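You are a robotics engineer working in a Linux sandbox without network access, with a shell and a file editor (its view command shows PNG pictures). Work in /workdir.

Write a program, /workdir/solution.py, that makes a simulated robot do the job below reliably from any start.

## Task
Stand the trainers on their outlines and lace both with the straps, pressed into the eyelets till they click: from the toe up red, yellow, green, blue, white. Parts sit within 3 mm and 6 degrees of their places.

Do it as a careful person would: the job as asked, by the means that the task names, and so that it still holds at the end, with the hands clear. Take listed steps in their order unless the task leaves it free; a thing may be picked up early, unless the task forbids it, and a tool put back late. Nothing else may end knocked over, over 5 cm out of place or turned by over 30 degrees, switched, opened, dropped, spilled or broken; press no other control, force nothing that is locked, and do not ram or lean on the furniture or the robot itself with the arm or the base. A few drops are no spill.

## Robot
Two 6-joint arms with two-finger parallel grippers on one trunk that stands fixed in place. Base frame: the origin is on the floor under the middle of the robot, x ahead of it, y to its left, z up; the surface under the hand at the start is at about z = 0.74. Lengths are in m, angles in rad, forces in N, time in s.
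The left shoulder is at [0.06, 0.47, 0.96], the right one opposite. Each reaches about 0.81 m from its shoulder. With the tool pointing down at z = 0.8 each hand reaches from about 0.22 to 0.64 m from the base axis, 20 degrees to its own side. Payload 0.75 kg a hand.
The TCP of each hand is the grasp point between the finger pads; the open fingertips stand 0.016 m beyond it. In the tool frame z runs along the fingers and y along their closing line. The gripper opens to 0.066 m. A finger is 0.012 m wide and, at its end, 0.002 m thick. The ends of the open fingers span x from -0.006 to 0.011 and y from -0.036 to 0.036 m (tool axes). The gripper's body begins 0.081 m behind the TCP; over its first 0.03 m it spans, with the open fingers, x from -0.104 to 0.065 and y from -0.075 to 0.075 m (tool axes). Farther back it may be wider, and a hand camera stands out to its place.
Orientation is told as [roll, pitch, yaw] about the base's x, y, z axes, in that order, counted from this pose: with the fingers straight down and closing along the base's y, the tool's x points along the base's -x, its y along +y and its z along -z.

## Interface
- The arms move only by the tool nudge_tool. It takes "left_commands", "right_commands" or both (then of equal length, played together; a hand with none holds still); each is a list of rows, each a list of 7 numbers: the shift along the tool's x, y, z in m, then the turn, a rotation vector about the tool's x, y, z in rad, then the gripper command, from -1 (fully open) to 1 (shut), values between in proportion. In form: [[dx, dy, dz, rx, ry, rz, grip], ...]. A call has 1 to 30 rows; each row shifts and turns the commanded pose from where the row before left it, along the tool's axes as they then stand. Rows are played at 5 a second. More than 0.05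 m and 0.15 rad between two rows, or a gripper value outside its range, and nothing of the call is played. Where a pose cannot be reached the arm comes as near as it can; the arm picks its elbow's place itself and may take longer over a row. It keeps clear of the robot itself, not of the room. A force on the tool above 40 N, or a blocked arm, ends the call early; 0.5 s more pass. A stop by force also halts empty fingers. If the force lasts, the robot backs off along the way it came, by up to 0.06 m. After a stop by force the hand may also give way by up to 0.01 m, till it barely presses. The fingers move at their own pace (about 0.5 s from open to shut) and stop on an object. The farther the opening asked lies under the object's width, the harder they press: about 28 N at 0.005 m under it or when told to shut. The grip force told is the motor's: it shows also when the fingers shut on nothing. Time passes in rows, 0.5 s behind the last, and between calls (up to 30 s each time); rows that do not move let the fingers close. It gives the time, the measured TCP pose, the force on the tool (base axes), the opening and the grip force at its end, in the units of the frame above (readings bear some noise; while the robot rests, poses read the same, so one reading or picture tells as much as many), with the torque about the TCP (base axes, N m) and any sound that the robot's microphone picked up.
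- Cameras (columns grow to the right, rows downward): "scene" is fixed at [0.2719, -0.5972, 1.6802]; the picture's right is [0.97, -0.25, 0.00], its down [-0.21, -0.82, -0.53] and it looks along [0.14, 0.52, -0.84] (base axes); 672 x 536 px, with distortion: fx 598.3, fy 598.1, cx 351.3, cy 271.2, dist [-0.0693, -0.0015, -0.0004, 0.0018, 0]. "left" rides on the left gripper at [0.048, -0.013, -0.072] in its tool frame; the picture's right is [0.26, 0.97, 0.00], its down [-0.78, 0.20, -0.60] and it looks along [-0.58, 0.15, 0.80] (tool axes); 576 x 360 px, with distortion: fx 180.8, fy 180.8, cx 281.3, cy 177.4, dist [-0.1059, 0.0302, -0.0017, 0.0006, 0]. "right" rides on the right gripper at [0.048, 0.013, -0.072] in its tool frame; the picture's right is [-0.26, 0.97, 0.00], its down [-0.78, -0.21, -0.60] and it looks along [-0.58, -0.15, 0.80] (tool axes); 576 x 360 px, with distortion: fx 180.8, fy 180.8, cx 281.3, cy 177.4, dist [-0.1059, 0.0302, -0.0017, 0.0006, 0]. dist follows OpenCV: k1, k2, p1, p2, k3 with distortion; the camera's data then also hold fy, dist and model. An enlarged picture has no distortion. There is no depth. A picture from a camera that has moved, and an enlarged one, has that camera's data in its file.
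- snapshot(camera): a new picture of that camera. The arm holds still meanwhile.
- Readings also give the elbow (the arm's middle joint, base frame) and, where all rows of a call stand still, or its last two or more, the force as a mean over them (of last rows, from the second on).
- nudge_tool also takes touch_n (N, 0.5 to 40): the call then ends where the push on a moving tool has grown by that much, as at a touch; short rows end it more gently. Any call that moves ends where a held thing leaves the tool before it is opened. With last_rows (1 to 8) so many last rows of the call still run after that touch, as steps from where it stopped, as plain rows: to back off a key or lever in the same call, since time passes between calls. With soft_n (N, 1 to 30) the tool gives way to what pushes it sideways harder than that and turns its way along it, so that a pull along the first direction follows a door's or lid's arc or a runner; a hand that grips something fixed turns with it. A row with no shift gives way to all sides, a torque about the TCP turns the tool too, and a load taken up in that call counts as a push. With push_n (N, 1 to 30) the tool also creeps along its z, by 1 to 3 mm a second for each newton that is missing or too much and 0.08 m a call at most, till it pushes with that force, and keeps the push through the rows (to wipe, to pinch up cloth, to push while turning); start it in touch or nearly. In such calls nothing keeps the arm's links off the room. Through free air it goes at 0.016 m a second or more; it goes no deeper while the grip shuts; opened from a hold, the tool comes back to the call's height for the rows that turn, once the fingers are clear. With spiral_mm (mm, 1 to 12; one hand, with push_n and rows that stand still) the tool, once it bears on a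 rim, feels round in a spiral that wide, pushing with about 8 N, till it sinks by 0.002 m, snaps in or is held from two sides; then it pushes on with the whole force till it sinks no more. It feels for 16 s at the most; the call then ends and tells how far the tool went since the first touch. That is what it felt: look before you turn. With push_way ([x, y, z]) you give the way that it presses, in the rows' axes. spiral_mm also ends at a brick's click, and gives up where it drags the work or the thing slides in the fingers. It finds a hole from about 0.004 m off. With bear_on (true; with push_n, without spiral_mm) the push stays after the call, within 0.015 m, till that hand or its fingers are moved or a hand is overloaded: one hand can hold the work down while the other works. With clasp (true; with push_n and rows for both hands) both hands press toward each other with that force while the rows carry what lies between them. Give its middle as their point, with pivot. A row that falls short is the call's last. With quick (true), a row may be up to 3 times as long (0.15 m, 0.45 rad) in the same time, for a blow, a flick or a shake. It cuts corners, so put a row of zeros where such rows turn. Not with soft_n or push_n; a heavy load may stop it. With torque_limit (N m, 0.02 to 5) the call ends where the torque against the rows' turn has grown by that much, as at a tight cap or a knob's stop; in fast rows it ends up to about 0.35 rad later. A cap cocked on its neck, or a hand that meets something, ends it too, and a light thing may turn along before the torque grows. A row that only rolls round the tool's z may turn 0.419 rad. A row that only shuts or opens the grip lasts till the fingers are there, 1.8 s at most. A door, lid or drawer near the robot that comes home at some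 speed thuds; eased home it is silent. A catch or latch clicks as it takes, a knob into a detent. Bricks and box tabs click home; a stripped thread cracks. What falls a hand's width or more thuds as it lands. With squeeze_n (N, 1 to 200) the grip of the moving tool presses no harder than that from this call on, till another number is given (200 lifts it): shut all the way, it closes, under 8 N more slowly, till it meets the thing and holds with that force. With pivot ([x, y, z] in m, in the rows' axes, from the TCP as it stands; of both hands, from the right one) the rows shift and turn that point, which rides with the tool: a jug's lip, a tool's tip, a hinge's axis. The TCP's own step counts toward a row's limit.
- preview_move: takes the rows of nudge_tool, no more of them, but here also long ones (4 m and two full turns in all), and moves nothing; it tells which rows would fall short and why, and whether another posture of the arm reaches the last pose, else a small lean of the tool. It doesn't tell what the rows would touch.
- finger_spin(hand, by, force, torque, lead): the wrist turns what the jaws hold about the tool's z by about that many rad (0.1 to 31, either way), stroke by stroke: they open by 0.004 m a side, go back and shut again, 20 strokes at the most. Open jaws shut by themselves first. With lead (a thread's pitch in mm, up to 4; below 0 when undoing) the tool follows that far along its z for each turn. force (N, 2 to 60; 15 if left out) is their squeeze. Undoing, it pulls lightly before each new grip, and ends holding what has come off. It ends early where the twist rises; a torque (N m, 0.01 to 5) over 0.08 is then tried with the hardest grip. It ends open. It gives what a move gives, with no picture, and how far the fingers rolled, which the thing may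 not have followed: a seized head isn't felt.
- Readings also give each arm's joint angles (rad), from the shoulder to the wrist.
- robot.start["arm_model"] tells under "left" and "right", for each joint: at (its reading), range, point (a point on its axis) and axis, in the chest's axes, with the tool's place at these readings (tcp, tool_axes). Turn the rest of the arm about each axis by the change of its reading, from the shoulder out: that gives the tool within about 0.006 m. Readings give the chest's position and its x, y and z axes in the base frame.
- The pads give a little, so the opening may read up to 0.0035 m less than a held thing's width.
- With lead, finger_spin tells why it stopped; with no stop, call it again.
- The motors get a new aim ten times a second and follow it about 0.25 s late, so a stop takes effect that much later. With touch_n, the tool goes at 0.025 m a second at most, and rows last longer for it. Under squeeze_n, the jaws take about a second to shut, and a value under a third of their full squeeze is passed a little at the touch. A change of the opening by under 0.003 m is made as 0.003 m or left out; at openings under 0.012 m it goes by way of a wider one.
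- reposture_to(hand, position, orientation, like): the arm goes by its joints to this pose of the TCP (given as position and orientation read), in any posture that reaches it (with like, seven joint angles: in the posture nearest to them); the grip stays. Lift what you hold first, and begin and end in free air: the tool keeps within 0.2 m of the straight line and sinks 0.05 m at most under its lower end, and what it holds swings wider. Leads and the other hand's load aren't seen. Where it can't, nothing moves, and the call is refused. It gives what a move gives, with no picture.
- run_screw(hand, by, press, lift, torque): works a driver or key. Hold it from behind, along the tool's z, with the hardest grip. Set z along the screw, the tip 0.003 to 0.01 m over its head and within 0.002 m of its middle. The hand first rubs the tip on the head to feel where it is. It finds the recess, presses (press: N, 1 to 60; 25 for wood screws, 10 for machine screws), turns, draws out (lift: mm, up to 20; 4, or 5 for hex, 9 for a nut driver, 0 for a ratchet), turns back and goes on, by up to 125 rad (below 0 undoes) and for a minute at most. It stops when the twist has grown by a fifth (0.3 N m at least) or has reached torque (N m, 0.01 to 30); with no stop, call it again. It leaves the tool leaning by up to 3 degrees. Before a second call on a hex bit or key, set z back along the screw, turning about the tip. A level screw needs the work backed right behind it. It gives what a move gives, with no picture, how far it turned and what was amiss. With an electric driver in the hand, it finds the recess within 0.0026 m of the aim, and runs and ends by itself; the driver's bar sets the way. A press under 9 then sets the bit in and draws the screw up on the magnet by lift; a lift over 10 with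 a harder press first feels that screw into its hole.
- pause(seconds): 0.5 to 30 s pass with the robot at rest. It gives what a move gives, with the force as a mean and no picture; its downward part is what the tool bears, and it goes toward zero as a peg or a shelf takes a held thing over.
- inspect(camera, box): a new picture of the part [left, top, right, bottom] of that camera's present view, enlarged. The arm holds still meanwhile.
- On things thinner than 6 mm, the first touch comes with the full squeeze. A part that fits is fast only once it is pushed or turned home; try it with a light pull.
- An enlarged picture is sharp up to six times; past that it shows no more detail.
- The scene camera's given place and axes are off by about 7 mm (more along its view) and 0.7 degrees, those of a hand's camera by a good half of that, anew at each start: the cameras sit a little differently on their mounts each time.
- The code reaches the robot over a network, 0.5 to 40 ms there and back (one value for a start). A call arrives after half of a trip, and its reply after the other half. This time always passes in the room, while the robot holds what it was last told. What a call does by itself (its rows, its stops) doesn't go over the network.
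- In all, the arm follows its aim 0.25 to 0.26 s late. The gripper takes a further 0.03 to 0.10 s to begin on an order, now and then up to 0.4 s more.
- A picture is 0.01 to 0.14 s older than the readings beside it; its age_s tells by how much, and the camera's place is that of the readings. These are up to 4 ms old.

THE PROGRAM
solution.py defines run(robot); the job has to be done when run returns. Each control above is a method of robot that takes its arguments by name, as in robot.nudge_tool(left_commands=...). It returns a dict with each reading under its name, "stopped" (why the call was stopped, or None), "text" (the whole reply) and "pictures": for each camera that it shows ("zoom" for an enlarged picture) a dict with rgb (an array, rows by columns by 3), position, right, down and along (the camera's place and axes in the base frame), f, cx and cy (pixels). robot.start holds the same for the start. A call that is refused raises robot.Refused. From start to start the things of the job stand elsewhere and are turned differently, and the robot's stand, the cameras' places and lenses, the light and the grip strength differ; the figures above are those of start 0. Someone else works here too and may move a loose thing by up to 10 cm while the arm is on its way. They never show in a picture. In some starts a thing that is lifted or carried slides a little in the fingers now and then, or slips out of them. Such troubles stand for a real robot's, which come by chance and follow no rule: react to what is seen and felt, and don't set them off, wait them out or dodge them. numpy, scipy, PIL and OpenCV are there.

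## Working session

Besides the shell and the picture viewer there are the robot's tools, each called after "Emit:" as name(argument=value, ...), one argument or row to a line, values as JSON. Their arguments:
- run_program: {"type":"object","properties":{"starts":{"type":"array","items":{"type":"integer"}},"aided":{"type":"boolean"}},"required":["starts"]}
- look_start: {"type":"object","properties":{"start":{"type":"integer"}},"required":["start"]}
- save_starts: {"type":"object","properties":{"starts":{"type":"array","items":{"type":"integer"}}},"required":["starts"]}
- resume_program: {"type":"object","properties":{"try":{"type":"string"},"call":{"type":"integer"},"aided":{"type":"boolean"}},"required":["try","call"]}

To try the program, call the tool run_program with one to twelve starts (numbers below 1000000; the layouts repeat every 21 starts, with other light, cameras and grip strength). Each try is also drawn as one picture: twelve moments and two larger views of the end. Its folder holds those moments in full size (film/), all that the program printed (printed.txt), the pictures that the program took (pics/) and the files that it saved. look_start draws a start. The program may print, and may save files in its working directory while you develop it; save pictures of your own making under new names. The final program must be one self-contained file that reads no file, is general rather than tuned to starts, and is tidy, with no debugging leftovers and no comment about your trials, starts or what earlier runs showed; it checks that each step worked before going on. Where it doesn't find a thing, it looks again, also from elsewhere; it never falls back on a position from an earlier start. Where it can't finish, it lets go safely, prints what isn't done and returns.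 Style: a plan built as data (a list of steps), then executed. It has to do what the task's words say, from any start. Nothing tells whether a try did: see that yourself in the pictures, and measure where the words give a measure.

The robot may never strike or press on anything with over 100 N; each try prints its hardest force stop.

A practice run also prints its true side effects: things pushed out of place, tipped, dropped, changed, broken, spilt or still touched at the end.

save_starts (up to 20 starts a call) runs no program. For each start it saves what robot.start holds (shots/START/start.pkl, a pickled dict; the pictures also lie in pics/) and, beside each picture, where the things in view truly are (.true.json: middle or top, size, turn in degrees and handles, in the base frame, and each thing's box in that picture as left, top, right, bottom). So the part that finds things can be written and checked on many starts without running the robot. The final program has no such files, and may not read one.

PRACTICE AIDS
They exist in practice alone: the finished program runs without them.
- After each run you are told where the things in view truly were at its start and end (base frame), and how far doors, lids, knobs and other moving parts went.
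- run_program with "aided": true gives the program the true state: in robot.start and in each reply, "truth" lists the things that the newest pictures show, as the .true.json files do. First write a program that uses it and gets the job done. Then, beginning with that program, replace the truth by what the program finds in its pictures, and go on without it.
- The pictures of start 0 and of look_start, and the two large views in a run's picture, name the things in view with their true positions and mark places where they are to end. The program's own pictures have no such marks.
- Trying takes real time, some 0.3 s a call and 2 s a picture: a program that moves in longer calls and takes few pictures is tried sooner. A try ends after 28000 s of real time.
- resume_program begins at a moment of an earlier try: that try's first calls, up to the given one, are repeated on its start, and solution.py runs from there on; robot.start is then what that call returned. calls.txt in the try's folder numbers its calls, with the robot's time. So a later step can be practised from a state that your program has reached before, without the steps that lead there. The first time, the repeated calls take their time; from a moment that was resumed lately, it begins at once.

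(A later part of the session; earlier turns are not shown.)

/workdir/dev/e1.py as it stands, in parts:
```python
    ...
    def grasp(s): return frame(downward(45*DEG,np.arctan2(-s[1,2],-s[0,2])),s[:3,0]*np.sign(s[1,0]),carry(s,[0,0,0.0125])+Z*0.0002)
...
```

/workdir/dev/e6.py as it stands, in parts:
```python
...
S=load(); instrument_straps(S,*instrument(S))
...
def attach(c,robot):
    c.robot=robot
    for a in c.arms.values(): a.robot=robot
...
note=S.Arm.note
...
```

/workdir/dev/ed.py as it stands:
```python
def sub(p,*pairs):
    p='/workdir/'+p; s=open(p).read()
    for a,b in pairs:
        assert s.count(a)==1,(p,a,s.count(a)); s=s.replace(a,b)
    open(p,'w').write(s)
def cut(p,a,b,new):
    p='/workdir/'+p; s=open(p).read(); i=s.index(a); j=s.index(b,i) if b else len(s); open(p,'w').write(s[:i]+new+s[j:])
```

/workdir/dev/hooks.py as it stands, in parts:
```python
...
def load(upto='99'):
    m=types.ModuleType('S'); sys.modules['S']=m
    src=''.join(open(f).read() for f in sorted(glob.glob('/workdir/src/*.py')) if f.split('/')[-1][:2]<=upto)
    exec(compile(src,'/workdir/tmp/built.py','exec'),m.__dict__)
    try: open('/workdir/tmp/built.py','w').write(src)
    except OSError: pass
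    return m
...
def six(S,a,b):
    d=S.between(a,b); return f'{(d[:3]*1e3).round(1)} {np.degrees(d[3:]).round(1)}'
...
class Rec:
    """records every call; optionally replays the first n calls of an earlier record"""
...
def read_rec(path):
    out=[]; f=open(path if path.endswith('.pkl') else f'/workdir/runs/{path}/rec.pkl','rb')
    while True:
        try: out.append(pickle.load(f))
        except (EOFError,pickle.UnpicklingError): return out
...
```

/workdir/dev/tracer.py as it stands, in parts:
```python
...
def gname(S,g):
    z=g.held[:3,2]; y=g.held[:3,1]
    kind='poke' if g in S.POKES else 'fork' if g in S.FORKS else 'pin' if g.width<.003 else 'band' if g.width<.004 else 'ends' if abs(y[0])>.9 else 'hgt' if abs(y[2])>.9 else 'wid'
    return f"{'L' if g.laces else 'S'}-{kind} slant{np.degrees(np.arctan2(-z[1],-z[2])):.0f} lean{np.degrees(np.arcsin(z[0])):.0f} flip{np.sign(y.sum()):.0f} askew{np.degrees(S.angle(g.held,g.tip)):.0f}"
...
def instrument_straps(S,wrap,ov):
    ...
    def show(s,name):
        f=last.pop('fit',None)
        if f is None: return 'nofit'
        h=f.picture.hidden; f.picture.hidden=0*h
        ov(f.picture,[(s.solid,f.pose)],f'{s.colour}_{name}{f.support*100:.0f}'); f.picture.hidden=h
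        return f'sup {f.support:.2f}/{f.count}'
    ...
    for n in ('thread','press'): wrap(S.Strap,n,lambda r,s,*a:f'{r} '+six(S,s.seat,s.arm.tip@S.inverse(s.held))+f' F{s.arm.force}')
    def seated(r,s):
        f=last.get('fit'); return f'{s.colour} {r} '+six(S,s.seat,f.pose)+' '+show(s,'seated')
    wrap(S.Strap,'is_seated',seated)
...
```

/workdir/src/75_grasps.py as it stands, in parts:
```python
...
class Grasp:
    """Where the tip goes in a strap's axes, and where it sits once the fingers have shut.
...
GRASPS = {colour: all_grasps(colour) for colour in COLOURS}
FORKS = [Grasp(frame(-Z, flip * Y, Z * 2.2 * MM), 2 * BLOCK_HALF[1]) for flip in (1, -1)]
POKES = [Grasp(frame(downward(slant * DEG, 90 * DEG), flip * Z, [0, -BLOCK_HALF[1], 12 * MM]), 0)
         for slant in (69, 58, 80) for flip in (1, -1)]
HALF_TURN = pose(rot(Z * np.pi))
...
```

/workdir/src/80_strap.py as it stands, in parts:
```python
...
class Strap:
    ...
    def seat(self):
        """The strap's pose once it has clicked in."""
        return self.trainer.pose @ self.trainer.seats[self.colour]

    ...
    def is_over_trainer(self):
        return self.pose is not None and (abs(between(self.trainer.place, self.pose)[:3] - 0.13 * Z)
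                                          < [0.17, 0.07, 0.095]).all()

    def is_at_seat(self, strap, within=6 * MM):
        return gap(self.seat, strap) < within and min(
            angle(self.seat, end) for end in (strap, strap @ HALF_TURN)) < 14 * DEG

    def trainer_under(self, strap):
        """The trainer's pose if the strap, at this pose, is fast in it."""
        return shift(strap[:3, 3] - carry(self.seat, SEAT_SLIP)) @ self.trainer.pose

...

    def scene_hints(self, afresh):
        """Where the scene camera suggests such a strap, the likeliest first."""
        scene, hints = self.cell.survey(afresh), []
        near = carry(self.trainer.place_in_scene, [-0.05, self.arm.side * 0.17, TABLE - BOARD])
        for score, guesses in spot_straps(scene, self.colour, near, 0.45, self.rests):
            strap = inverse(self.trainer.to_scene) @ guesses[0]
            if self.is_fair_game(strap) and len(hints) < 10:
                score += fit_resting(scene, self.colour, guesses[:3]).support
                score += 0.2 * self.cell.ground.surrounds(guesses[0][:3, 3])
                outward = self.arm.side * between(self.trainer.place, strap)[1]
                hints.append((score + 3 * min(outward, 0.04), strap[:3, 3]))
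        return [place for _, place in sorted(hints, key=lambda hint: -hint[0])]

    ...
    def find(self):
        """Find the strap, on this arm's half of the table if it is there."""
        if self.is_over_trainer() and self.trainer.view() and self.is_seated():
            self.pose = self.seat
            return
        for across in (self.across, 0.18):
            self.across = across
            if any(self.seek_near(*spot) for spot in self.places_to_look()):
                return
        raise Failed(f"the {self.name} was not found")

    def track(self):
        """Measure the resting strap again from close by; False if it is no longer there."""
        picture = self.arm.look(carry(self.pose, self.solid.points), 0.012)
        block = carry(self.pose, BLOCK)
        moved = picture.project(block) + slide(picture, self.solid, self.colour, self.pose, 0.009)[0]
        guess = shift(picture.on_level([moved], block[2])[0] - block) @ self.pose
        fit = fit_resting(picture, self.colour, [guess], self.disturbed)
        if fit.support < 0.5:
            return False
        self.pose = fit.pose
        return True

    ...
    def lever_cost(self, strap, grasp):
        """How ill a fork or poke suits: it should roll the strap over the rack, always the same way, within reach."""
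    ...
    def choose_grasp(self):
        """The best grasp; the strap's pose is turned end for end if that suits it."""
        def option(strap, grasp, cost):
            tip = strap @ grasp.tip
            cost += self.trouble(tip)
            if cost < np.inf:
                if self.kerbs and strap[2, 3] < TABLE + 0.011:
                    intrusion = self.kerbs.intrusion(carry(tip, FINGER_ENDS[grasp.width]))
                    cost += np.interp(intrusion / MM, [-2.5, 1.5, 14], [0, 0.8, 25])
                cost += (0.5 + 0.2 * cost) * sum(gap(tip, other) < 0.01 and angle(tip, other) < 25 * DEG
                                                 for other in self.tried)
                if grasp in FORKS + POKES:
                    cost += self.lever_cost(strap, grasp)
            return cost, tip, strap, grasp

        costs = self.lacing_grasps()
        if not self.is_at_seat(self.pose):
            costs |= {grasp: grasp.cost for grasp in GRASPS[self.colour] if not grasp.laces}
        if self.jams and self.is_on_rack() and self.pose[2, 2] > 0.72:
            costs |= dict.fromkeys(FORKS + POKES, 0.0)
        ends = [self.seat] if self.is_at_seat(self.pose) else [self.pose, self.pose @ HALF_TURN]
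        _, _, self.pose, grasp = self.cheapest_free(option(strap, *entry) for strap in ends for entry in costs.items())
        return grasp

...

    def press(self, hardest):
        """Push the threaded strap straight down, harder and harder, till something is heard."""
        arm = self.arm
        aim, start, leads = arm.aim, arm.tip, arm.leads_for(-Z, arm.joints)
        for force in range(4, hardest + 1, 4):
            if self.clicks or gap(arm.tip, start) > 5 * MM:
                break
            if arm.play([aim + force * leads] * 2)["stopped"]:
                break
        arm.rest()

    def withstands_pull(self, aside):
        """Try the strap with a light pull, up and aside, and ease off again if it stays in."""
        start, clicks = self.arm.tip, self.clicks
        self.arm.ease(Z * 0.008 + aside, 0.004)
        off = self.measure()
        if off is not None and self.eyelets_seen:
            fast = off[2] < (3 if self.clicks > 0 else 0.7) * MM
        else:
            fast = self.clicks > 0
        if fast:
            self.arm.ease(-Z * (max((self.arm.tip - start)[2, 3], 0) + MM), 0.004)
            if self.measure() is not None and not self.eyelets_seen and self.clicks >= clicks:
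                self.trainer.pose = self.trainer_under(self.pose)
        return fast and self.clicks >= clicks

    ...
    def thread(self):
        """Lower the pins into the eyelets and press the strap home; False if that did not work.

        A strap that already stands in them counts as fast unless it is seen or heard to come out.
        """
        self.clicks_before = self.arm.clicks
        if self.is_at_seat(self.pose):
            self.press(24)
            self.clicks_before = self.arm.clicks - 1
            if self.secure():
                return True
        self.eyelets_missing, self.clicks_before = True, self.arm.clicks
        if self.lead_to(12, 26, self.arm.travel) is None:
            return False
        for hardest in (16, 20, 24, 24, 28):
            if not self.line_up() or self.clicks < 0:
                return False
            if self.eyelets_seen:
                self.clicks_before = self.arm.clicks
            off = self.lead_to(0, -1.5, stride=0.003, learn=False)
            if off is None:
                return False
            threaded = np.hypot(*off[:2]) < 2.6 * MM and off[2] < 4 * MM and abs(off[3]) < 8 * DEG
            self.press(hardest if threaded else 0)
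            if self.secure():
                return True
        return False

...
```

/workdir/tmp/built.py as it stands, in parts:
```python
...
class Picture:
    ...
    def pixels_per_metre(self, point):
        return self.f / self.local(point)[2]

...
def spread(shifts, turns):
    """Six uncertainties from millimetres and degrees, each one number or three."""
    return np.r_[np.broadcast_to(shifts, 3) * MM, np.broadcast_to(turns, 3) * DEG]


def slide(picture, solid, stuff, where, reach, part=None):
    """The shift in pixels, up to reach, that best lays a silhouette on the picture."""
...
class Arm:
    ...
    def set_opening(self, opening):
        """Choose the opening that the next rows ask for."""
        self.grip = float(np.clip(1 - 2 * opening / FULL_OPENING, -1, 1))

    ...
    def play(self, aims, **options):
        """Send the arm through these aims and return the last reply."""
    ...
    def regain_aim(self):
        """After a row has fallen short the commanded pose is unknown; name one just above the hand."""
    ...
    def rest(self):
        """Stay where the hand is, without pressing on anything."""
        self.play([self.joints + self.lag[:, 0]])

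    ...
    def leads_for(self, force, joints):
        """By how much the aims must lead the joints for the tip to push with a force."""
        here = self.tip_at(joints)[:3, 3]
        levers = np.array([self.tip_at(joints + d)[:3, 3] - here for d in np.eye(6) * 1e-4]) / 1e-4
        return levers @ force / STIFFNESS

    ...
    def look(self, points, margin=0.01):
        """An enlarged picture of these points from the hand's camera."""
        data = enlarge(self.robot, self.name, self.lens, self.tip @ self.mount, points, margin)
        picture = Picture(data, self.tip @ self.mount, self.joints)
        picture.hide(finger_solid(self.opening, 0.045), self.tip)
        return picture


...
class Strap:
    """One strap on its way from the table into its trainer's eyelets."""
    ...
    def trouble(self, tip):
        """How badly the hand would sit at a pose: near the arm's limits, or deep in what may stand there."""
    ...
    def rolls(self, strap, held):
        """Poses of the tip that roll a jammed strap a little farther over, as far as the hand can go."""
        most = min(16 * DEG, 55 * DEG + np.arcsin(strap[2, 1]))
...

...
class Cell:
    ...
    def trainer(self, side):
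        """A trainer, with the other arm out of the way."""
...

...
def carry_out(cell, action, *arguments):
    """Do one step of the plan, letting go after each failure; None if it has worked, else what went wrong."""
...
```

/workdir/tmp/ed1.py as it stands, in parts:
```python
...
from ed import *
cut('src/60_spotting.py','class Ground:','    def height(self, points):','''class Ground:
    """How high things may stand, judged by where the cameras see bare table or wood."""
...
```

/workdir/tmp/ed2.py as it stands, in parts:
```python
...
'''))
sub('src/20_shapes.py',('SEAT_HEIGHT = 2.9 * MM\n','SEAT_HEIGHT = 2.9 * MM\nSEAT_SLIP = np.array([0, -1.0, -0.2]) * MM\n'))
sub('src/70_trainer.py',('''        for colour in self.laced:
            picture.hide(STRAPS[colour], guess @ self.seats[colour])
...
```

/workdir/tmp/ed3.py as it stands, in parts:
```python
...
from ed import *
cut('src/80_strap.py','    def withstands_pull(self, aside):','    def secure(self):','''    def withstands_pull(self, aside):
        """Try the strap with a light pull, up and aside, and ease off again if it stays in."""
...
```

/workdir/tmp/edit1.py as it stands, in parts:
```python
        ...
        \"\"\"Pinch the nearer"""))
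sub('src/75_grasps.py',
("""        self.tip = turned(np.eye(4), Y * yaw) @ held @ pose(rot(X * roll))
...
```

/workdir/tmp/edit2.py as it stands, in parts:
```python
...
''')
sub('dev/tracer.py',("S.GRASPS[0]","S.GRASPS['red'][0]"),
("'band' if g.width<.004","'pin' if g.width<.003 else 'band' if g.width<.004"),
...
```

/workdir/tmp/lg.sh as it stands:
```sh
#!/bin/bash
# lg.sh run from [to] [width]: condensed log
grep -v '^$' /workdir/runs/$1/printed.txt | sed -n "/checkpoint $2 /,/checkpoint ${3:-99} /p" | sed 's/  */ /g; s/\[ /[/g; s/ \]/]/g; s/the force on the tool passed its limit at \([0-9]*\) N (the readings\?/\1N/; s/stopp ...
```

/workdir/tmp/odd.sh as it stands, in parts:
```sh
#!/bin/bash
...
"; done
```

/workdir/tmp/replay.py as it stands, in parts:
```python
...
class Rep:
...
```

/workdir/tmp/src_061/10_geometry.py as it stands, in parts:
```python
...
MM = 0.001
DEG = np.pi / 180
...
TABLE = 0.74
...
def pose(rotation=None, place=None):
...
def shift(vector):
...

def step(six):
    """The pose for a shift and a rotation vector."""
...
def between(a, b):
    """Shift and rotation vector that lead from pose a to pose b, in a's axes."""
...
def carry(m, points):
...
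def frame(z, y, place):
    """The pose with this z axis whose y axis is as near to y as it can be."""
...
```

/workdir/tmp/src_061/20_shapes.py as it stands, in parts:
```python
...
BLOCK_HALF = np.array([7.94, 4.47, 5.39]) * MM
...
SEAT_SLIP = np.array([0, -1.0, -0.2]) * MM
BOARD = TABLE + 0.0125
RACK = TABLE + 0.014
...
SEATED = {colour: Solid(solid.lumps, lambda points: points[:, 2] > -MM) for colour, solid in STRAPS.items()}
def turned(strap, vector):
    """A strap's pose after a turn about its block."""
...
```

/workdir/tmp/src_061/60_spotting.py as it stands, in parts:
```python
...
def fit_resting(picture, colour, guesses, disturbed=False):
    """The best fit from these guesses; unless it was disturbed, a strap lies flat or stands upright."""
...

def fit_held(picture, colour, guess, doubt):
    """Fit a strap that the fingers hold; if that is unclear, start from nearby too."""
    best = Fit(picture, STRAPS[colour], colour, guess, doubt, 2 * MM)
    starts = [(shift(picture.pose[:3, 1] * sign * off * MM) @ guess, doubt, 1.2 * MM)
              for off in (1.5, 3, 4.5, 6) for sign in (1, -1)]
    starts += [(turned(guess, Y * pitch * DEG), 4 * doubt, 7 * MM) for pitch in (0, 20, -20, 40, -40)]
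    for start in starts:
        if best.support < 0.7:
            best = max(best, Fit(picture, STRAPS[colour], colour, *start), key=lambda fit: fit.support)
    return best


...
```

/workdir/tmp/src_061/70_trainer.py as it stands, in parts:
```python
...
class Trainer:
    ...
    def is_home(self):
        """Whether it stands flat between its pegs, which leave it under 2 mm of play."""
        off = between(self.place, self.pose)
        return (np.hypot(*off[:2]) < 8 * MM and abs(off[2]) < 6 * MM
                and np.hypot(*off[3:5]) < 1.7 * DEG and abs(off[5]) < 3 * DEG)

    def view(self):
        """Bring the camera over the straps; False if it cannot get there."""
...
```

```bash
cd /workdir; cp -r src tmp/src_069; python3 - <<'E'
import sys; sys.path.insert(0,'dev')
from ed import *
cut('src/80_strap.py','    def press(self, hardest):','    def withstands_pull','''    def press(self, force):
        """Push the threaded strap straight down, firmly and in one go."""
        arm = self.arm
        arm.play([arm.aim + arm.leads_for(-Z * force, arm.joints)] * 2)
        arm.rest()

''')
sub('src/80_strap.py',
 ('for hardest in (16, 20, 24, 24, 28):','for force in (20, 22, 24, 24, 28):'),
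 ('self.press(hardest if threaded else 0)','self.press(force if threaded else 0)'),
 ('costs |= dict.fromkeys(FORKS + POKES, 0.0)','costs |= {grasp: grasp.cost for grasp in FORKS + POKES}'),
 ('cost += self.lever_cost(strap, grasp)','cost += self.lever_cost(strap, grasp) - 0.5 * (self.jams - 1)'),
 ('''            costs |= {grasp: grasp.cost for grasp in GRASPS[self.colour] if not grasp.laces}
''','''            narrowest = 0.012 if self.is_in_eyelets(self.pose) else 0
            costs |= {grasp: grasp.cost for grasp in GRASPS[self.colour] if not grasp.laces and grasp.width > narrowest}
'''),
 ('''        fit = fit_resting(picture, self.colour, [guess], self.disturbed)
        if fit.support < 0.5:''','''        if self.is_in_eyelets(self.pose):
            fit = fit_threaded(picture, self.colour, [guess])
        else:
            fit = fit_resting(picture, self.colour, [guess], self.disturbed)
        if fit.support < 0.5:'''),
 ('''        if self.is_over_trainer() and self.trainer.view() and self.is_seated():
            self.pose = self.seat
            return
''','''        if self.is_over_trainer() and self.trainer.view():
            fit = self.look_at_seat()
            if self.is_seated(fit):
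                self.pose = self.seat
                return
            if fit.support > 0.5 and self.is_in_eyelets(fit.pose):
                self.pose = fit.pose
                return
'''))
cut('src/80_strap.py','    def trainer_under(self','    def scene_hints','''    def is_in_eyelets(self, strap):
        """Whether its pins are in the eyelets, where a loose strap leans toward the toe."""
        off = between(self.seat, strap if strap[:3, 0] @ self.seat[:3, 0] > 0 else strap @ HALF_TURN)
        return np.linalg.norm(off[:3]) < 8 * MM and abs(off[3]) < 45 * DEG and np.hypot(*off[4:]) < 14 * DEG

    def trainer_under(self, strap):
        """The trainer's pose if the strap, at this pose, is fast in it."""
        return shift(strap[:3, 3] - carry(self.seat, SEAT_SLIP)) @ self.trainer.pose

    def look_at_seat(self):
        """Fit the strap in its eyelets; if it stands there, that also tells where the trainer is."""
        picture = self.arm.look(carry(self.seat, self.solid.points), 0.018)
        picture.evens_out_light = False
        moved = slide(picture, self.solid, self.colour, self.seat, 0.007)[0]
        moved = picture.pose[:3, :2] @ moved / picture.pixels_per_metre(self.seat[:3, 3])
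        fit = fit_threaded(picture, self.colour, [self.seat, shift(moved) @ self.seat, self.seat @ LEANING])
        if fit.support > 0.6 and self.is_at_seat(fit.pose, 9 * MM):
            self.trainer.pose = self.trainer_under(fit.pose)
        return fit

    def is_seated(self, fit=None):
        fit = fit or self.look_at_seat()
        return fit.support > 0.25 and self.is_at_seat(fit.pose)

''')
sub('src/60_spotting.py',('''def fit_held(''','''def fit_threaded(picture, colour, guesses):
    """The best fit from these guesses of a strap whose pins are hidden in the eyelets."""
    return max((Fit(picture, SEATED[colour], colour, guess, spread(5, 4), 2 * MM) for guess in guesses),
               key=lambda fit: fit.support)


def fit_held('''))
sub('src/20_shapes.py',('''BOARD = TABLE + 0.0125''','''LEANING = step(np.r_[0, 1.5 * MM, -2.8 * MM, -27 * DEG, 0, 0])
BOARD = TABLE + 0.0125'''))
sub('src/70_trainer.py',('np.hypot(*off[3:5]) < 1.7 * DEG','np.hypot(*off[3:5]) < (1.7 + 0.3 * len(self.laced)) * DEG'))
sub('src/75_grasps.py',('''FORKS = [Grasp(frame(-Z, flip * Y, Z * 2.2 * MM), 2 * BLOCK_HALF[1]) for flip in (1, -1)]
''','''FORKS = [Grasp(turned(np.eye(4), Y * lean * DEG) @ frame(-Z, flip * Y, Z * 2.2 * MM), 2 * BLOCK_HALF[1],
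               cost=0.02 * abs(lean)) for lean in (0, -15, 15, -25, 25) for flip in (1, -1)]
'''))
sub('dev/tracer.py',("""        f=last.get('fit'); return f'{s.colour} {r} '+six(S,s.seat,f.pose)+' '+show(s,'seated')""",
"""        f=last.get('fit'); return f'{s.colour} {r} '+six(S,s.seat,f.pose)+' '+show(s,'seated')"""),('def seated(r,s):','def seated(r,s,*a):'))
E
cat src/10_geometry.py | sed -n 1,106p
```

```text
"""Stand two trainers on their outlines and lace them with press-in straps.

Every part is found by fitting its outline to enlarged pictures, so that it is
known relative to the fingers that are about to touch it.  Lengths are in
metres unless a name or a factor MM says otherwise.
"""
from copy import copy
from itertools import takewhile

import cv2
import numpy as np
from scipy.interpolate import CubicSpline
from scipy.optimize import least_squares
from scipy.spatial.transform import Rotation

MM = 0.001
DEG = np.pi / 180
X, Y, Z = np.eye(3)
TABLE = 0.74
WORKSPACE = np.array([[0.18, -0.5, TABLE], [0.82, 0.58, TABLE + 0.03]])
CLEAR = TABLE + 0.175


class Failed(Exception):
    """A step did not work."""


# ---------------------------------------------------------------- geometry

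def unit(v):
    v = np.asarray(v, float)
    return v / np.linalg.norm(v, axis=-1, keepdims=True)


def rot(vector):
    return cv2.Rodrigues(np.asarray(vector, float))[0]


def rotvec(matrix):
    return Rotation.from_matrix(matrix[:3, :3]).as_rotvec()


def pose(rotation=None, place=None):
    out = np.eye(4)
    if rotation is not None:
        out[:3, :3] = rotation
    if place is not None:
        out[:3, 3] = place
    return out


def shift(vector):
    return pose(None, vector)


def step(six):
    """The pose for a shift and a rotation vector."""
    return pose(rot(six[3:]), six[:3])


def between(a, b):
    """Shift and rotation vector that lead from pose a to pose b, in a's axes."""
    d = inverse(a) @ b
    return np.r_[d[:3, 3], rotvec(d)]


def inverse(m):
    return pose(m[:3, :3].T, -m[:3, :3].T @ m[:3, 3])


def carry(m, points):
    return np.asarray(points) @ m[:3, :3].T + m[:3, 3]


def frame(z, y, place):
    """The pose with this z axis whose y axis is as near to y as it can be."""
    z = unit(z)
    y = unit(y - z * np.dot(y, z))
    return pose(np.c_[np.cross(y, z), y, z], place)


def flat(x, y, z, yaw):
    return pose(rot(Z * yaw), [x, y, z])


def yaw_of(m):
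    return np.arctan2(m[1, 0], m[0, 0])


def heading(azimuth):
    return np.array([np.cos(azimuth), np.sin(azimuth), 0.0])


def downward(tilt, azimuth):
    """The direction that points down and leans by tilt toward azimuth."""
    return np.sin(tilt) * heading(azimuth) - np.cos(tilt) * Z


def gap(a, b):
    return np.linalg.norm(a[:3, 3] - b[:3, 3])


def angle(a, b):
    return np.linalg.norm(rotvec(a[:3, :3].T @ b[:3, :3]))
```

```bash
cd /workdir; tmp/odd.sh 062_start{46,89,50,96,55,77,59} 060_start{23,27,28,30,31,32,36,37} | grep -a 'start\|lever' | cut -c1-110
cat > tmp/choose4.py <<'E'
"""show the options at the first jammed choose_grasp of replayed steps: run:ck ..."""
import sys; args=sys.argv[1:]
exec(open('/workdir/tmp/replay.py').read().split('for run in')[0])
import io,contextlib
out=[];old=S.Strap.cheapest_free
def cf(s,options):
    if not s.jams: return old(s,options)
    o=sorted(options,key=lambda x:x[0])
    for c,tip,st,g in o[:3]:
        out.append(f'  {c:.2f} {gname(S,g)} y{st[:2,1].round(1)} trouble '+' '.join(f'{s.trouble(S.turned(st,-S.X*r*S.DEG)@g.tip):.1f}' for r in (0,16,30,40))+f' rolls {len(s.rolls(st,g.tip))}')
    raise Done
S.Strap.cheapest_free=cf
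for a in args:
    run,ck=a.split(':'); R=read_rec(run); f=glob.glob(f'/workdir/runs/{run}/ck{int(ck):02d}*pkl')[0]
    c,k=pickle.load(open(f,'rb')); attach(c,Rep(R,int(f.split('call')[1].split('_')[0]))); out.append(f'{run} {S.PLAN[k]}')
    with contextlib.redirect_stdout(io.StringIO()):
        try: S.carry_out(c,*S.PLAN[k])
        except Done: pass
print('\n'.join(out))
E
```

```text
062_start46 521s LEFT stop LIFT POP PULL THREAD NOTSEATED NOTSEATED seek seek seek seek seek PINCH NOTSEATED P
062_start89 939s 
  14 lace left blue 227s: stop LIFT stop LIFT stop stop stop stop lever stop LIFT stop stop stop lever stop LI
062_start50 930s 
  15 lace right blue 136s: LEFT stop LIFT LEFT stop LIFT lever stop
062_start96 964s 
062_start55 991s 
062_start77 923s 
  12 lace left green 159s: LEFT stop LIFT stop stop LEFT stop LIFT stop lever stop LIFT lever stop
062_start59 928s 
060_start23 747s 
060_start27 972s 
060_start28 826s 
060_start30 897s 
060_start31 861s 
060_start32 866s 
060_start36 759s 
060_start37 722s 
```

```bash
cd /workdir; tmp/odd.sh 062_start{46,89,50,96,55,77,59} | grep -a 'start\|LIFT' | cut -c1-90
```

```text
062_start46 521s LEFT stop LIFT POP PULL THREAD NOTSEATED NOTSEATED seek seek seek seek se
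  8 lace left red 89s: stop LIFT stop
062_start89 939s 
  14 lace left blue 227s: stop LIFT stop LIFT stop stop stop stop lever stop LIFT stop sto
062_start50 930s 
  15 lace right blue 136s: LEFT stop LIFT LEFT stop LIFT lever stop
062_start96 964s 
  14 lace left blue 119s: stop stop LIFT seek
062_start55 991s 
062_start77 923s 
  12 lace left green 159s: LEFT stop LIFT stop stop LEFT stop LIFT stop lever stop LIFT le
062_start59 928s 
  12 lace left green 66s: stop stop LIFT
```

```bash
cd /workdir; python3 tmp/choose4.py 062_start46:7 062_start89:13 062_start50:14 062_start96:13 062_start77:11 062_start59:11 062_start60:10 2>&1 | tail -40
```

```text
062_start46 ('lace', 'left', 'red')
  0.32 S-hgt slant90 lean28 flip1 askew0 y[0. 0.] trouble 0.0 0.9 2.4 3.8 rolls 8
  0.33 S-hgt slant90 lean38 flip1 askew0 y[0. 0.] trouble 0.0 0.8 1.9 3.7 rolls 8
  0.35 S-hgt slant90 lean46 flip-1 askew0 y[0. 0.] trouble 0.0 0.6 1.5 inf rolls 8
062_start89 ('lace', 'left', 'blue')
  -4.48 S-fork slant-0 lean-15 flip-1 askew0 y[ 1.  -0.1] trouble 0.0 0.0 0.1 0.7 rolls 8
  -4.47 S-fork slant-0 lean0 flip1 askew0 y[ 1.  -0.1] trouble 0.0 0.0 0.1 inf rolls 8
  -4.47 S-fork slant-0 lean0 flip-1 askew0 y[ 1.  -0.1] trouble 0.0 0.0 0.1 inf rolls 8
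062_start50 ('lace', 'right', 'blue')
  -4.50 S-fork slant-0 lean-15 flip1 askew0 y[-0.2  1. ] trouble 0.0 0.7 15.3 45.2 rolls 8
  -4.50 S-fork slant-0 lean-15 flip-1 askew0 y[-0.2  1. ] trouble 0.0 0.9 15.8 51.3 rolls 8
  -4.30 S-fork slant-0 lean-25 flip1 askew0 y[-0.2  1. ] trouble 0.0 1.8 14.2 41.5 rolls 8
062_start96 ('lace', 'left', 'blue')
  -4.85 S-fork slant-0 lean0 flip-1 askew0 y[-0.6 -0.7] trouble 0.0 0.0 0.0 0.2 rolls 8
  -4.78 S-fork slant-0 lean0 flip1 askew0 y[-0.6 -0.7] trouble 0.0 0.0 0.0 0.2 rolls 8
  -4.42 S-fork slant-0 lean15 flip1 askew0 y[-0.6 -0.7] trouble 0.0 0.0 0.0 0.3 rolls 8
062_start77 ('lace', 'left', 'green')
  -5.22 S-fork slant-0 lean0 flip-1 askew0 y[-0.9 -0.5] trouble 0.0 0.0 0.2 0.6 rolls 8
  -5.22 S-fork slant-0 lean0 flip1 askew0 y[-0.9 -0.5] trouble 0.0 0.0 0.4 0.6 rolls 8
  -4.91 S-fork slant-0 lean-15 flip-1 askew0 y[-0.9 -0.5] trouble 0.0 0.0 0.4 0.6 rolls 8
062_start59 ('lace', 'left', 'green')
  0.00 L-ends slant54 lean0 flip1 askew0 y[ 0. -0.] trouble 0.0 0.0 0.0 0.0 rolls 8
  0.01 L-ends slant50 lean0 flip1 askew0 y[ 0. -0.] trouble 0.0 0.0 0.0 0.0 rolls 8
  0.02 L-ends slant60 lean0 flip1 askew0 y[ 0. -0.] trouble 0.0 0.0 0.0 0.0 rolls 8
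062_start60 ('lace', 'right', 'yellow')
  -4.94 S-fork slant-0 lean25 flip-1 askew0 y[-1.   0.2] trouble 0.0 0.1 0.2 0.4 rolls 8
  -4.82 S-fork slant-0 lean15 flip-1 askew0 y[-1.   0.2] trouble 0.1 0.5 0.4 0.6 rolls 8
  -4.55 S-fork slant-0 lean-15 flip1 askew0 y[ 1.  -0.2] trouble 0.1 0.0 0.1 0.6 rolls 8
```

```bash
cd /workdir; sed -i 's/cost=0.02 \* abs(lean)) for lean in (0, -15, 15, -25, 25)/cost=0.04 * abs(lean)) for lean in (0, -15, 15, -25, 25)/' src/75_grasps.py; python3 tmp/choose4.py 062_start89:13 062_start50:14 062_start60:10 2>&1 | tail -40; tmp/lg.sh 062_start50 14 15 | grep -a 'grasp\|confirm\|shove'
```

```text
062_start89 ('lace', 'left', 'blue')
  -4.47 S-fork slant-0 lean0 flip1 askew0 y[ 1.  -0.1] trouble 0.0 0.0 0.1 inf rolls 8
  -4.47 S-fork slant-0 lean0 flip-1 askew0 y[ 1.  -0.1] trouble 0.0 0.0 0.1 inf rolls 8
  -4.18 S-fork slant-0 lean-15 flip-1 askew0 y[ 1.  -0.1] trouble 0.0 0.0 0.1 0.7 rolls 8
062_start50 ('lace', 'right', 'blue')
  -4.20 S-fork slant-0 lean-15 flip1 askew0 y[-0.2  1. ] trouble 0.0 0.7 15.3 45.2 rolls 8
  -4.20 S-fork slant-0 lean-15 flip-1 askew0 y[-0.2  1. ] trouble 0.0 0.9 15.8 51.3 rolls 8
  -3.80 S-fork slant-0 lean-25 flip1 askew0 y[-0.2  1. ] trouble 0.0 1.8 14.2 41.5 rolls 8
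062_start60 ('lace', 'right', 'yellow')
  -4.52 S-fork slant-0 lean15 flip-1 askew0 y[-1.   0.2] trouble 0.1 0.5 0.4 0.6 rolls 8
  -4.44 S-fork slant-0 lean25 flip-1 askew0 y[-1.   0.2] trouble 0.0 0.1 0.2 0.4 rolls 8
  -4.25 S-fork slant-0 lean-15 flip1 askew0 y[ 1.  -0.2] trouble 0.1 0.0 0.1 0.6 rolls 8
595s confirm True sup 0.94/133 [0.481 0.289 0.754] yaw9 up[0.02 0.02 1.]
 grasp L-ends slant46 lean0 flip1 askew0 trouble 0.00 kerb -6.9 jams 0
617s confirm True sup 0.95/135 [0.482 0.289 0.754] yaw9 up[0.01 0.01 1.]
 grasp S-fork slant0 lean-0 flip1 askew0 trouble 1.04 kerb -1.8 jams 1
636s confirm True sup 0.94/136 [0.482 0.289 0.753] yaw9 up[0.01 0.01 1.]
 grasp S-fork slant0 lean-0 flip1 askew0 trouble 1.07 kerb -1.2 jams 2
656s shove [-0.17 0.98 -0.13] F[-9.6 -2.3 -5.8]
682s confirm True sup 0.96/165 [0.459 0.169 0.744] yaw-85 up[-1. -0.09 -0.]
 grasp L-ends slant54 lean0 flip1 askew0 trouble 0.01 kerb -21.1 jams 0
```

```bash
cd /workdir; grep -n ' 6[67][0-9]\.' runs/062_start46/calls.txt | cut -c1-90 | sed -n 1,16p
cat > dev/e24.py <<'E'
from e6 import *
@guarded
def run(robot):
    f=glob.glob('/workdir/runs/062_start46/ck13*')[0]; c,k=pickle.load(open(f,'rb')); attach(c,Rec(robot))
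    a=c.arms['right']; a.note(dict(robot.start,heard=None)); a.set_opening(a.opening); a.regain_aim(); a.clicks-=1
    for s in c.straps.values():
        pass
    LIMIT[0]=robot.start['t']+400
    try: print(S.carry_out(c,*S.PLAN[k]))
    except Stop: print('too long')
E
cat > solution.py <<'E'
import sys; sys.path.insert(0,'/workdir/dev'); import e24
def run(robot): e24.run(robot)
E
```

```text
557:557 665.5 s nudge_tool
558:558 665.5 s inspect
559:559 667.3 s nudge_tool
560:560 668.1 s nudge_tool
561:561 669.3 s nudge_tool
562:562 670.9 s nudge_tool
563:563 670.9 s preview_move
564:564 674.0 s nudge_tool
565:565 674.1 s inspect
566:566 674.4 s inspect
567:567 674.7 s inspect
568:568 674.9 s preview_move
569:569 675.8 s nudge_tool
570:570 675.9 s inspect
571:571 676.2 s preview_move
572:572 677.9 s nudge_tool
```

Emit:
resume_program(
  try="062_start46",
  call=562,
)

```text
start 46: the program ran to its end; ended at 685 s after 16 calls; force stops 2, the hardest at 40 N; side effects: none; picture: runs/070_start46/film.png
truly, at the start (base frame, m): washed left trainer middle [0.56, -0.246, 0.801], turned 90.0 degrees; washed right trainer middle [0.573, 0.187, 0.801], turned 93.0 degrees; red lace strap middle [0.427, -0.386, 0.757], turned -22.0 degrees; yellow lace strap middle [0.282, -0.165, 0.744], turned 78.0 degrees; green lace strap middle [0.282, -0.275, 0.744], turned 24.0 degrees; blue lace strap middle [0.723, -0.373, 0.744], turned 47.0 degrees; white lace strap middle [0.41, -0.334, 0.744], turned 51.0 degrees; red lace strap middle [0.339, 0.174, 0.744], turned 175.0 degrees; yellow lace strap middle [0.363, 0.299, 0.744], turned 125.0 degrees; green lace strap middle [0.605, 0.303, 0.757], turned -90.0 degrees; blue lace strap middle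 [0.728, 0.288, 0.744], turned -9.0 degrees; white lace strap middle [0.621, 0.401, 0.744], turned -100.0 degrees; tongue of the washed right trainer middle [0.575, 0.189, 0.828], turned to -0.0 degrees (shut 0.0, open 50.0); tongue of the washed left trainer middle [0.562, -0.248, 0.828], turned to -0.0 degrees (shut 0.0, open 50.0); pleated air filter middle [0.435, -0.53, 0.75], turned -90.0 degrees; cartridge cap middle [0.6, -0.457, 0.753], turned -90.0 degrees
truly, at the end (base frame, m): washed left trainer middle [0.558, -0.099, 0.813], turned 90.0 degrees; washed right trainer middle [0.562, 0.036, 0.813], turned 90.0 degrees; red lace strap middle [0.524, -0.1, 0.836], turned 88.0 degrees; yellow lace strap middle [0.54, -0.101, 0.845], turned 89.0 degrees; green lace strap middle [0.553, -0.101, 0.851], turned -90.0 degrees; blue lace strap middle [0.379, -0.23, 0.744], turned -101.0 degrees; white lace strap middle [0.41, -0.334, 0.744], turned 51.0 degrees; red lace strap middle [0.527, 0.038, 0.836], turned 91.0 degrees; yellow lace strap middle [0.543, 0.038, 0.845], turned 91.0 degrees; green lace strap middle [0.559, 0.038, 0.854], turned -89.0 degrees; blue lace strap middle [0.728, 0.288, 0.744], turned -9.0 degrees; white lace strap middle [0.621, 0.401, 0.744], turned -100.0 degrees; tongue of the washed left trainer middle [0.56, -0.101, 0.84], turned to -0.0 degrees (shut 0.0, open 50.0); cartridge cap middle [0.6, -0.457, 0.753], turned -90.0 degrees; pleated air filter middle [0.435, -0.53, 0.75], turned -90.0 degrees; filter grille middle [0.518, -0.53, 0.747], turned -90.0 degrees
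truly, parts that move: tongue of the washed right trainer turns from 0 (shut) to 50 (open) degrees: -0 at the start, -0 to -0 on the way, -0 at the end; tongue of the washed left trainer turns from 0 (shut) to 50 (open) degrees: -0 at the start, -0 to -0 on the way, -0 at the end
```

```bash
cd /workdir; grep -av '^$' runs/070_start46/printed.txt | cut -c1-200 | head -40; tail -22 runs/070_start46/calls.txt
```

```text
677s missing FAILED an arm could not be drawn back
677s mend FAILED an arm could not be drawn back
ATTEMPT FAILED an arm could not be drawn back
681s missing FAILED an arm could not be drawn back
681s mend FAILED an arm could not be drawn back
ATTEMPT FAILED an arm could not be drawn back
685s missing FAILED an arm could not be drawn back
685s mend FAILED an arm could not be drawn back
ATTEMPT FAILED an arm could not be drawn back
an arm could not be drawn back
557 665.5 s nudge_tool
558 665.5 s inspect
559 667.3 s nudge_tool
560 668.1 s nudge_tool
561 669.3 s nudge_tool
562 670.9 s nudge_tool
563 671.7 s reposture_to
564 674.1 s nudge_tool
565 674.8 s nudge_tool
566 675.6 s nudge_tool
567 676.4 s nudge_tool
568 677.1 s nudge_tool
569 677.9 s nudge_tool
570 678.6 s nudge_tool
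571 679.4 s nudge_tool
572 680.2 s nudge_tool
573 680.9 s nudge_tool
574 681.7 s nudge_tool
575 682.5 s nudge_tool
576 683.2 s nudge_tool
577 684.0 s nudge_tool
578 684.7 s nudge_tool
```

```bash
cd /workdir; python3 - <<'E'
import sys; sys.path.insert(0,'dev')
from ed import *
sub('dev/e24.py',("""    a=c.arms['right']; a.note(dict(robot.start,heard=None)); a.set_opening(a.opening); a.regain_aim(); a.clicks-=1
    for s in c.straps.values():
        pass
""","""    for a in c.arms.values(): a.note(dict(robot.start,heard=None)); a.set_opening(a.opening); a.regain_aim()
    c.arms['right'].clicks-=1
"""))
E
```

```text
(no output)
```

Emit:
resume_program(
  try="062_start46",
  call=562,
)

```text
start 46: the program ran to its end; ended at 833 s after 119 calls; force stops 0; side effects: none; picture: runs/071_start46/film.png
truly, at the start (base frame, m): washed left trainer middle [0.56, -0.246, 0.801], turned 90.0 degrees; washed right trainer middle [0.573, 0.187, 0.801], turned 93.0 degrees; red lace strap middle [0.427, -0.386, 0.757], turned -22.0 degrees; yellow lace strap middle [0.282, -0.165, 0.744], turned 78.0 degrees; green lace strap middle [0.282, -0.275, 0.744], turned 24.0 degrees; blue lace strap middle [0.723, -0.373, 0.744], turned 47.0 degrees; white lace strap middle [0.41, -0.334, 0.744], turned 51.0 degrees; red lace strap middle [0.339, 0.174, 0.744], turned 175.0 degrees; yellow lace strap middle [0.363, 0.299, 0.744], turned 125.0 degrees; green lace strap middle [0.605, 0.303, 0.757], turned -90.0 degrees; blue lace strap middle [0.728, 0.288, 0.744], turned -9.0 degrees; white lace strap middle [0.621, 0.401, 0.744], turned -100.0 degrees; tongue of the washed right trainer middle [0.575, 0.189, 0.828], turned to -0.0 degrees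 (shut 0.0, open 50.0); tongue of the washed left trainer middle [0.562, -0.248, 0.828], turned to -0.0 degrees (shut 0.0, open 50.0); pleated air filter middle [0.435, -0.53, 0.75], turned -90.0 degrees; cartridge cap middle [0.6, -0.457, 0.753], turned -90.0 degrees
truly, at the end (base frame, m): washed left trainer middle [0.558, -0.099, 0.813], turned 90.0 degrees; washed right trainer middle [0.562, 0.036, 0.813], turned 90.0 degrees; red lace strap middle [0.524, -0.1, 0.836], turned 88.0 degrees; yellow lace strap middle [0.54, -0.101, 0.845], turned 89.0 degrees; green lace strap middle [0.556, -0.101, 0.854], turned 90.0 degrees; blue lace strap middle [0.381, -0.229, 0.744], turned -102.0 degrees; white lace strap middle [0.41, -0.334, 0.744], turned 51.0 degrees; red lace strap middle [0.527, 0.038, 0.836], turned 91.0 degrees; yellow lace strap middle [0.543, 0.038, 0.845], turned 91.0 degrees; green lace strap middle [0.559, 0.038, 0.854], turned -89.0 degrees; blue lace strap middle [0.728, 0.288, 0.744], turned -9.0 degrees; white lace strap middle [0.621, 0.401, 0.744], turned -100.0 degrees
truly, parts that move: tongue of the washed right trainer turns from 0 (shut) to 50 (open) degrees: -0 at the start, -0 to -0 on the way, -0 at the end; tongue of the washed left trainer turns from 0 (shut) to 50 (open) degrees: -0 at the start, -0 to -0 on the way, -0 at the end
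```

```bash
cd /workdir; grep -av '^$' runs/071_start46/printed.txt | sed 's/  */ /g' | cut -c1-150 | head -90
```

```text
676s is_seated red True [-0. -1. -0.2] [ 0.6 0.4 -1.5] sup 0.77/152
676s is_seated yellow True [ 0. -1. -0.2] [-0.4 0.5 -0.9] sup 0.96/193
676s is_seated green False [ 0.2 0.7 -3.5] [-21.4 -1.2 0.4] sup 0.58/119
676s missing left ['green'] clicks [2, 3]
678s is_seated green False [ 1. 0.6 -3.4] [-26.4 0.6 -0.2] sup 0.62/131
 grasp S-ends slant25 lean0 flip1 askew15 trouble 0.34 kerb -97.6 jams 0
685s track True sup 0.82/196 [ -4.1 0.1 -41.5] [ 0.5 5. -1.1]
685s pinch False w26.0
691s is_seated green False [ 0.7 0.3 -3.5] [-26. 0.3 -0.2] sup 0.57/114
 grasp S-ends slant-0 lean0 flip-1 askew15 trouble 0.34 kerb -95.4 jams 0
694s track True sup 0.54/129 [ 0.5 -0.9 -44.4] [-0.2 -1.2 -0.7]
695s track False sup 0.47/106 [ 3.8 -0.5 -22. ] [0.1 0.6 0.1]
695s pinch False w26.0
697s is_seated green False [ 1. 0.4 -3.5] [-25.9 0.6 -0.1] sup 0.58/117
 grasp S-ends slant25 lean0 flip-1 askew24 trouble 0.26 kerb -95.2 jams 0
700s track True sup 0.55/135 [ -4.4 -4.5 -42.8] [-8.5 -1.1 -3.3]
701s track True sup 0.55/137 [ -2.4 -1.1 -20.6] [-1.5 -0.3 -1.6]
702s track True sup 0.63/128 [ 0.2 -1.1 -14.1] [-0.6 0.6 -0.4]
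705s pinch False w0.0
708s ease 24 -> 24.4
710s is_seated green False [-0.1 -0. -3.4] [-26.7 0.5 -0.4] sup 0.69/140
 grasp S-ends slant-0 lean0 flip1 askew15 trouble 0.49 kerb -95.4 jams 0
717s track True sup 0.61/144 [ -2.7 5.6 -38.6] [5.9 4. 1.5]
718s track True sup 0.52/121 [ -4.7 3. -21.3] [2.2 0.6 1. ]
719s track True sup 0.66/145 [ -1. 0.7 -13.1] [-2.1 0.1 -0.2]
722s pinch True w15.0
725s ease 30 -> 25.8
725s check_hold True w15.0 sup 0.78/145 [ 0.9 -0.3 -2.4] [ 6.8 -5.3 -0.3]
725s lift True w15.0
737s check_hold True w15.0 sup 0.97/185 [ 1.1 -1. -3.8] [ 6.7 -5.2 -0.1]
743s ease 23 -> 24.2
743s put_aside False [ 0.377 -0.225 0.748] yaw80 up[ 0.49 -0.09 0.87]
746s confirm True sup 0.77/125 [ 0.373 -0.226 0.749] yaw90 up[ 0.96 0.12 -0.26]
 grasp S-hgt slant90 lean-15 flip1 askew0 trouble 0.00 kerb -50.0 jams 0
753s track False sup 0.23/45 [ -1. 0.9 -42.8] [-0. -0. 0.1]
753s pinch False w20.9
758s confirm True sup 0.73/121 [ 0.374 -0.226 0.749] yaw91 up[ 0.97 0.11 -0.23]
 grasp L-ends slant66 lean0 flip1 askew0 trouble 0.12 kerb -50.0 jams 0
764s track True sup 0.62/151 [-35. -13. -21.2] [-29.2 43.5 -12.3]
766s track True sup 0.96/274 [ 1.2 0.9 -21.7] [ 0.3 2. -0.8]
767s track True sup 0.96/274 [ -0.5 2.9 -14.9] [-0.5 0.4 0.2]
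769s track True sup 0.97/278 [-0.4 1.1 -9.5] [-0.3 -0.1 -0. ]
771s pinch True w15.0
773s ease 30 -> 29.3
773s check_hold True w15.0 sup 0.97/311 [ 0.6 1. -2.1] [ 1.5 -3. 1.4]
773s lift True w15.0
777s measure [-4. 12.4 25.2] [ 0.9 -0. -0.5] shoe [-0.7 -0.5 -2.5] [ 0.3 -0.6 0.1] hold True w15.0 sup 0.96/219 [ 0.6 0.9 -2.1] [ 2.3 -2.9 1.5]
779s measure [-3.8 4.8 12.7] [ 0.1 0.3 -0.2] shoe [ 0.1 -0.2 -2.1] [ 0.3 -0.9 0.3] hold True w15.0 sup 0.94/260 [ 0.6 1.2 -2. ] [ 1.7 -2.9 1.8]
781s measure [-1.9 0.7 10. ] [-0.8 0.2 -0.1] shoe [-0.8 -0.7 -2.9] [ 0.2 -0.5 -0.1] hold True w15.0 sup 0.93/277 [ 0.7 1.2 -2. ] [ 1.3 -2.9 1.5]
782s measure [-2.4 0.4 8.3] [-0.4 0.4 -0.7] shoe [-1. -0.6 -3.3] [ 0.3 -0.5 0.1] hold True w15.0 sup 0.91/279 [ 0.7 1.1 -2. ] [ 0.9 -3. 1.1]
783s measure [-0.9 0.3 7.3] [ 0.6 0.2 -0.3] shoe [-0.8 -0.3 -3.2] [ 0.4 -0.8 0.4] hold True w15.0 sup 0.90/282 [ 0.7 1.1 -2. ] [ 1.1 -2.9 1.3]
785s measure [ 0.3 -1.2 1. ] [-1.6 0.1 -0.4] shoe [ 0.1 -0.7 -2.9] [ 0.4 -1.1 0.4] hold True w15.0 sup 0.69/218 [ 0.7 0.9 -2. ] [-0.7 -2.7 0.9]
787s note right snap F [ 9.9 10.3 27.9]
788s press None [ 0.5 -1.2 -2.4] [-1.2 -0.9 -0.3] F[ 6.1 8.1 -3.7]
789s ease 8 -> 1.0
789s measure [-0.2 -1. -0.1] [-1.8 0. 0.8] shoe [-0.5 -0.7 -2.2] [ 0.6 -1.2 -0.1] hold True w15.0 sup 0.62/188 [ 0.4 0.8 -0.1] [-2. -1.9 1.8]
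792s ease -2 -> -0.4
792s measure [-0.3 -0.8 -0.1] [-1.6 -0.1 1.5] shoe [-0.1 -0.7 -1.8] [ 0.8 -1.4 -0.2] hold True w15.0 sup 0.63/195 [ 0.3 1. -0.1] [-2. -1.9 2.5]
792s withstands_pull True w15.0
796s thread True [ 0.6 21.2 13. ] [-1.7 -0.5 1.6] F[12.4 14.9 -7.9]
796s mend MEND left done ['red', 'yellow', 'green']
796s scene_hints blue strap of the left trainer [[(0.719), (-0.355)], [(0.417), (-0.523)], [(0.422), (-0.486)]]
801s seek_near False [ 0.719 -0.355 0.754]
ATTEMPT Error f.seek_near(*spot) for spot in self.places_to_look()):
 ~~~~~~~~~~~~~~~~~~~^^
 File "/workdir/tmp/built.py", line 1505, in places_to_look
 yield from ((place, self.rests) for place in self.scene_hints(True)[:3])
 ~~~~~~~~~~~~~~~~^^^^^^
 File "/workdir/dev/tracer.py", line 8, in g
 try: r=f(*a,**k)
 ~^^^^^^^^
 File "/workdir/tmp/built.py", line 1485, in scene_hints
 scene, hints = self.cell.survey(afresh), []
 ~~~~~~~~~~~~~~~~^^^^^^^^
 File "/workdir/tmp/built.py", line 1937, in survey
 scene = survey(self.robot)
 File "/workdir/dev/tracer.py", line 8, in g
 try: r=f(*a,**k)
 ~^^^^^^^^
 File "/workdir/tmp/built.py", line 877, in survey
 lens = robot.start["pictures"]["scene"]
 ~~~~~~~~~~~~~~~~~~~~~~~^^^^^^^^^
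KeyError: 'scene'
807s scene_hints blue strap of the left trainer [[(0.719), (-0.355)], [(0.417), (-0.523)], [(0.422), (-0.486)]]
814s seek_near False [ 0.719 -0.355 0.754]
ATTEMPT Error f.seek_near(*spot) for spot in self.places_to_look()):
 ~~~~~~~~~~~~~~~~~~~^^
 File "/workdir/tmp/built.py", line 1505, in places_to_look
 yield from ((place, self.rests) for place in self.scene_hints(True)[:3])
 ~~~~~~~~~~~~~~~~^^^^^^
```

```bash
cd /workdir; cat > solution.py <<'E'
import sys; sys.path.insert(0,'/workdir/dev'); import e6
def run(robot): e6.run(robot)
E
df -h /workdir | tail -1; du -sh runs
```

```text
/dev/vda        252G   30G   53G  36% /
28G	runs
```

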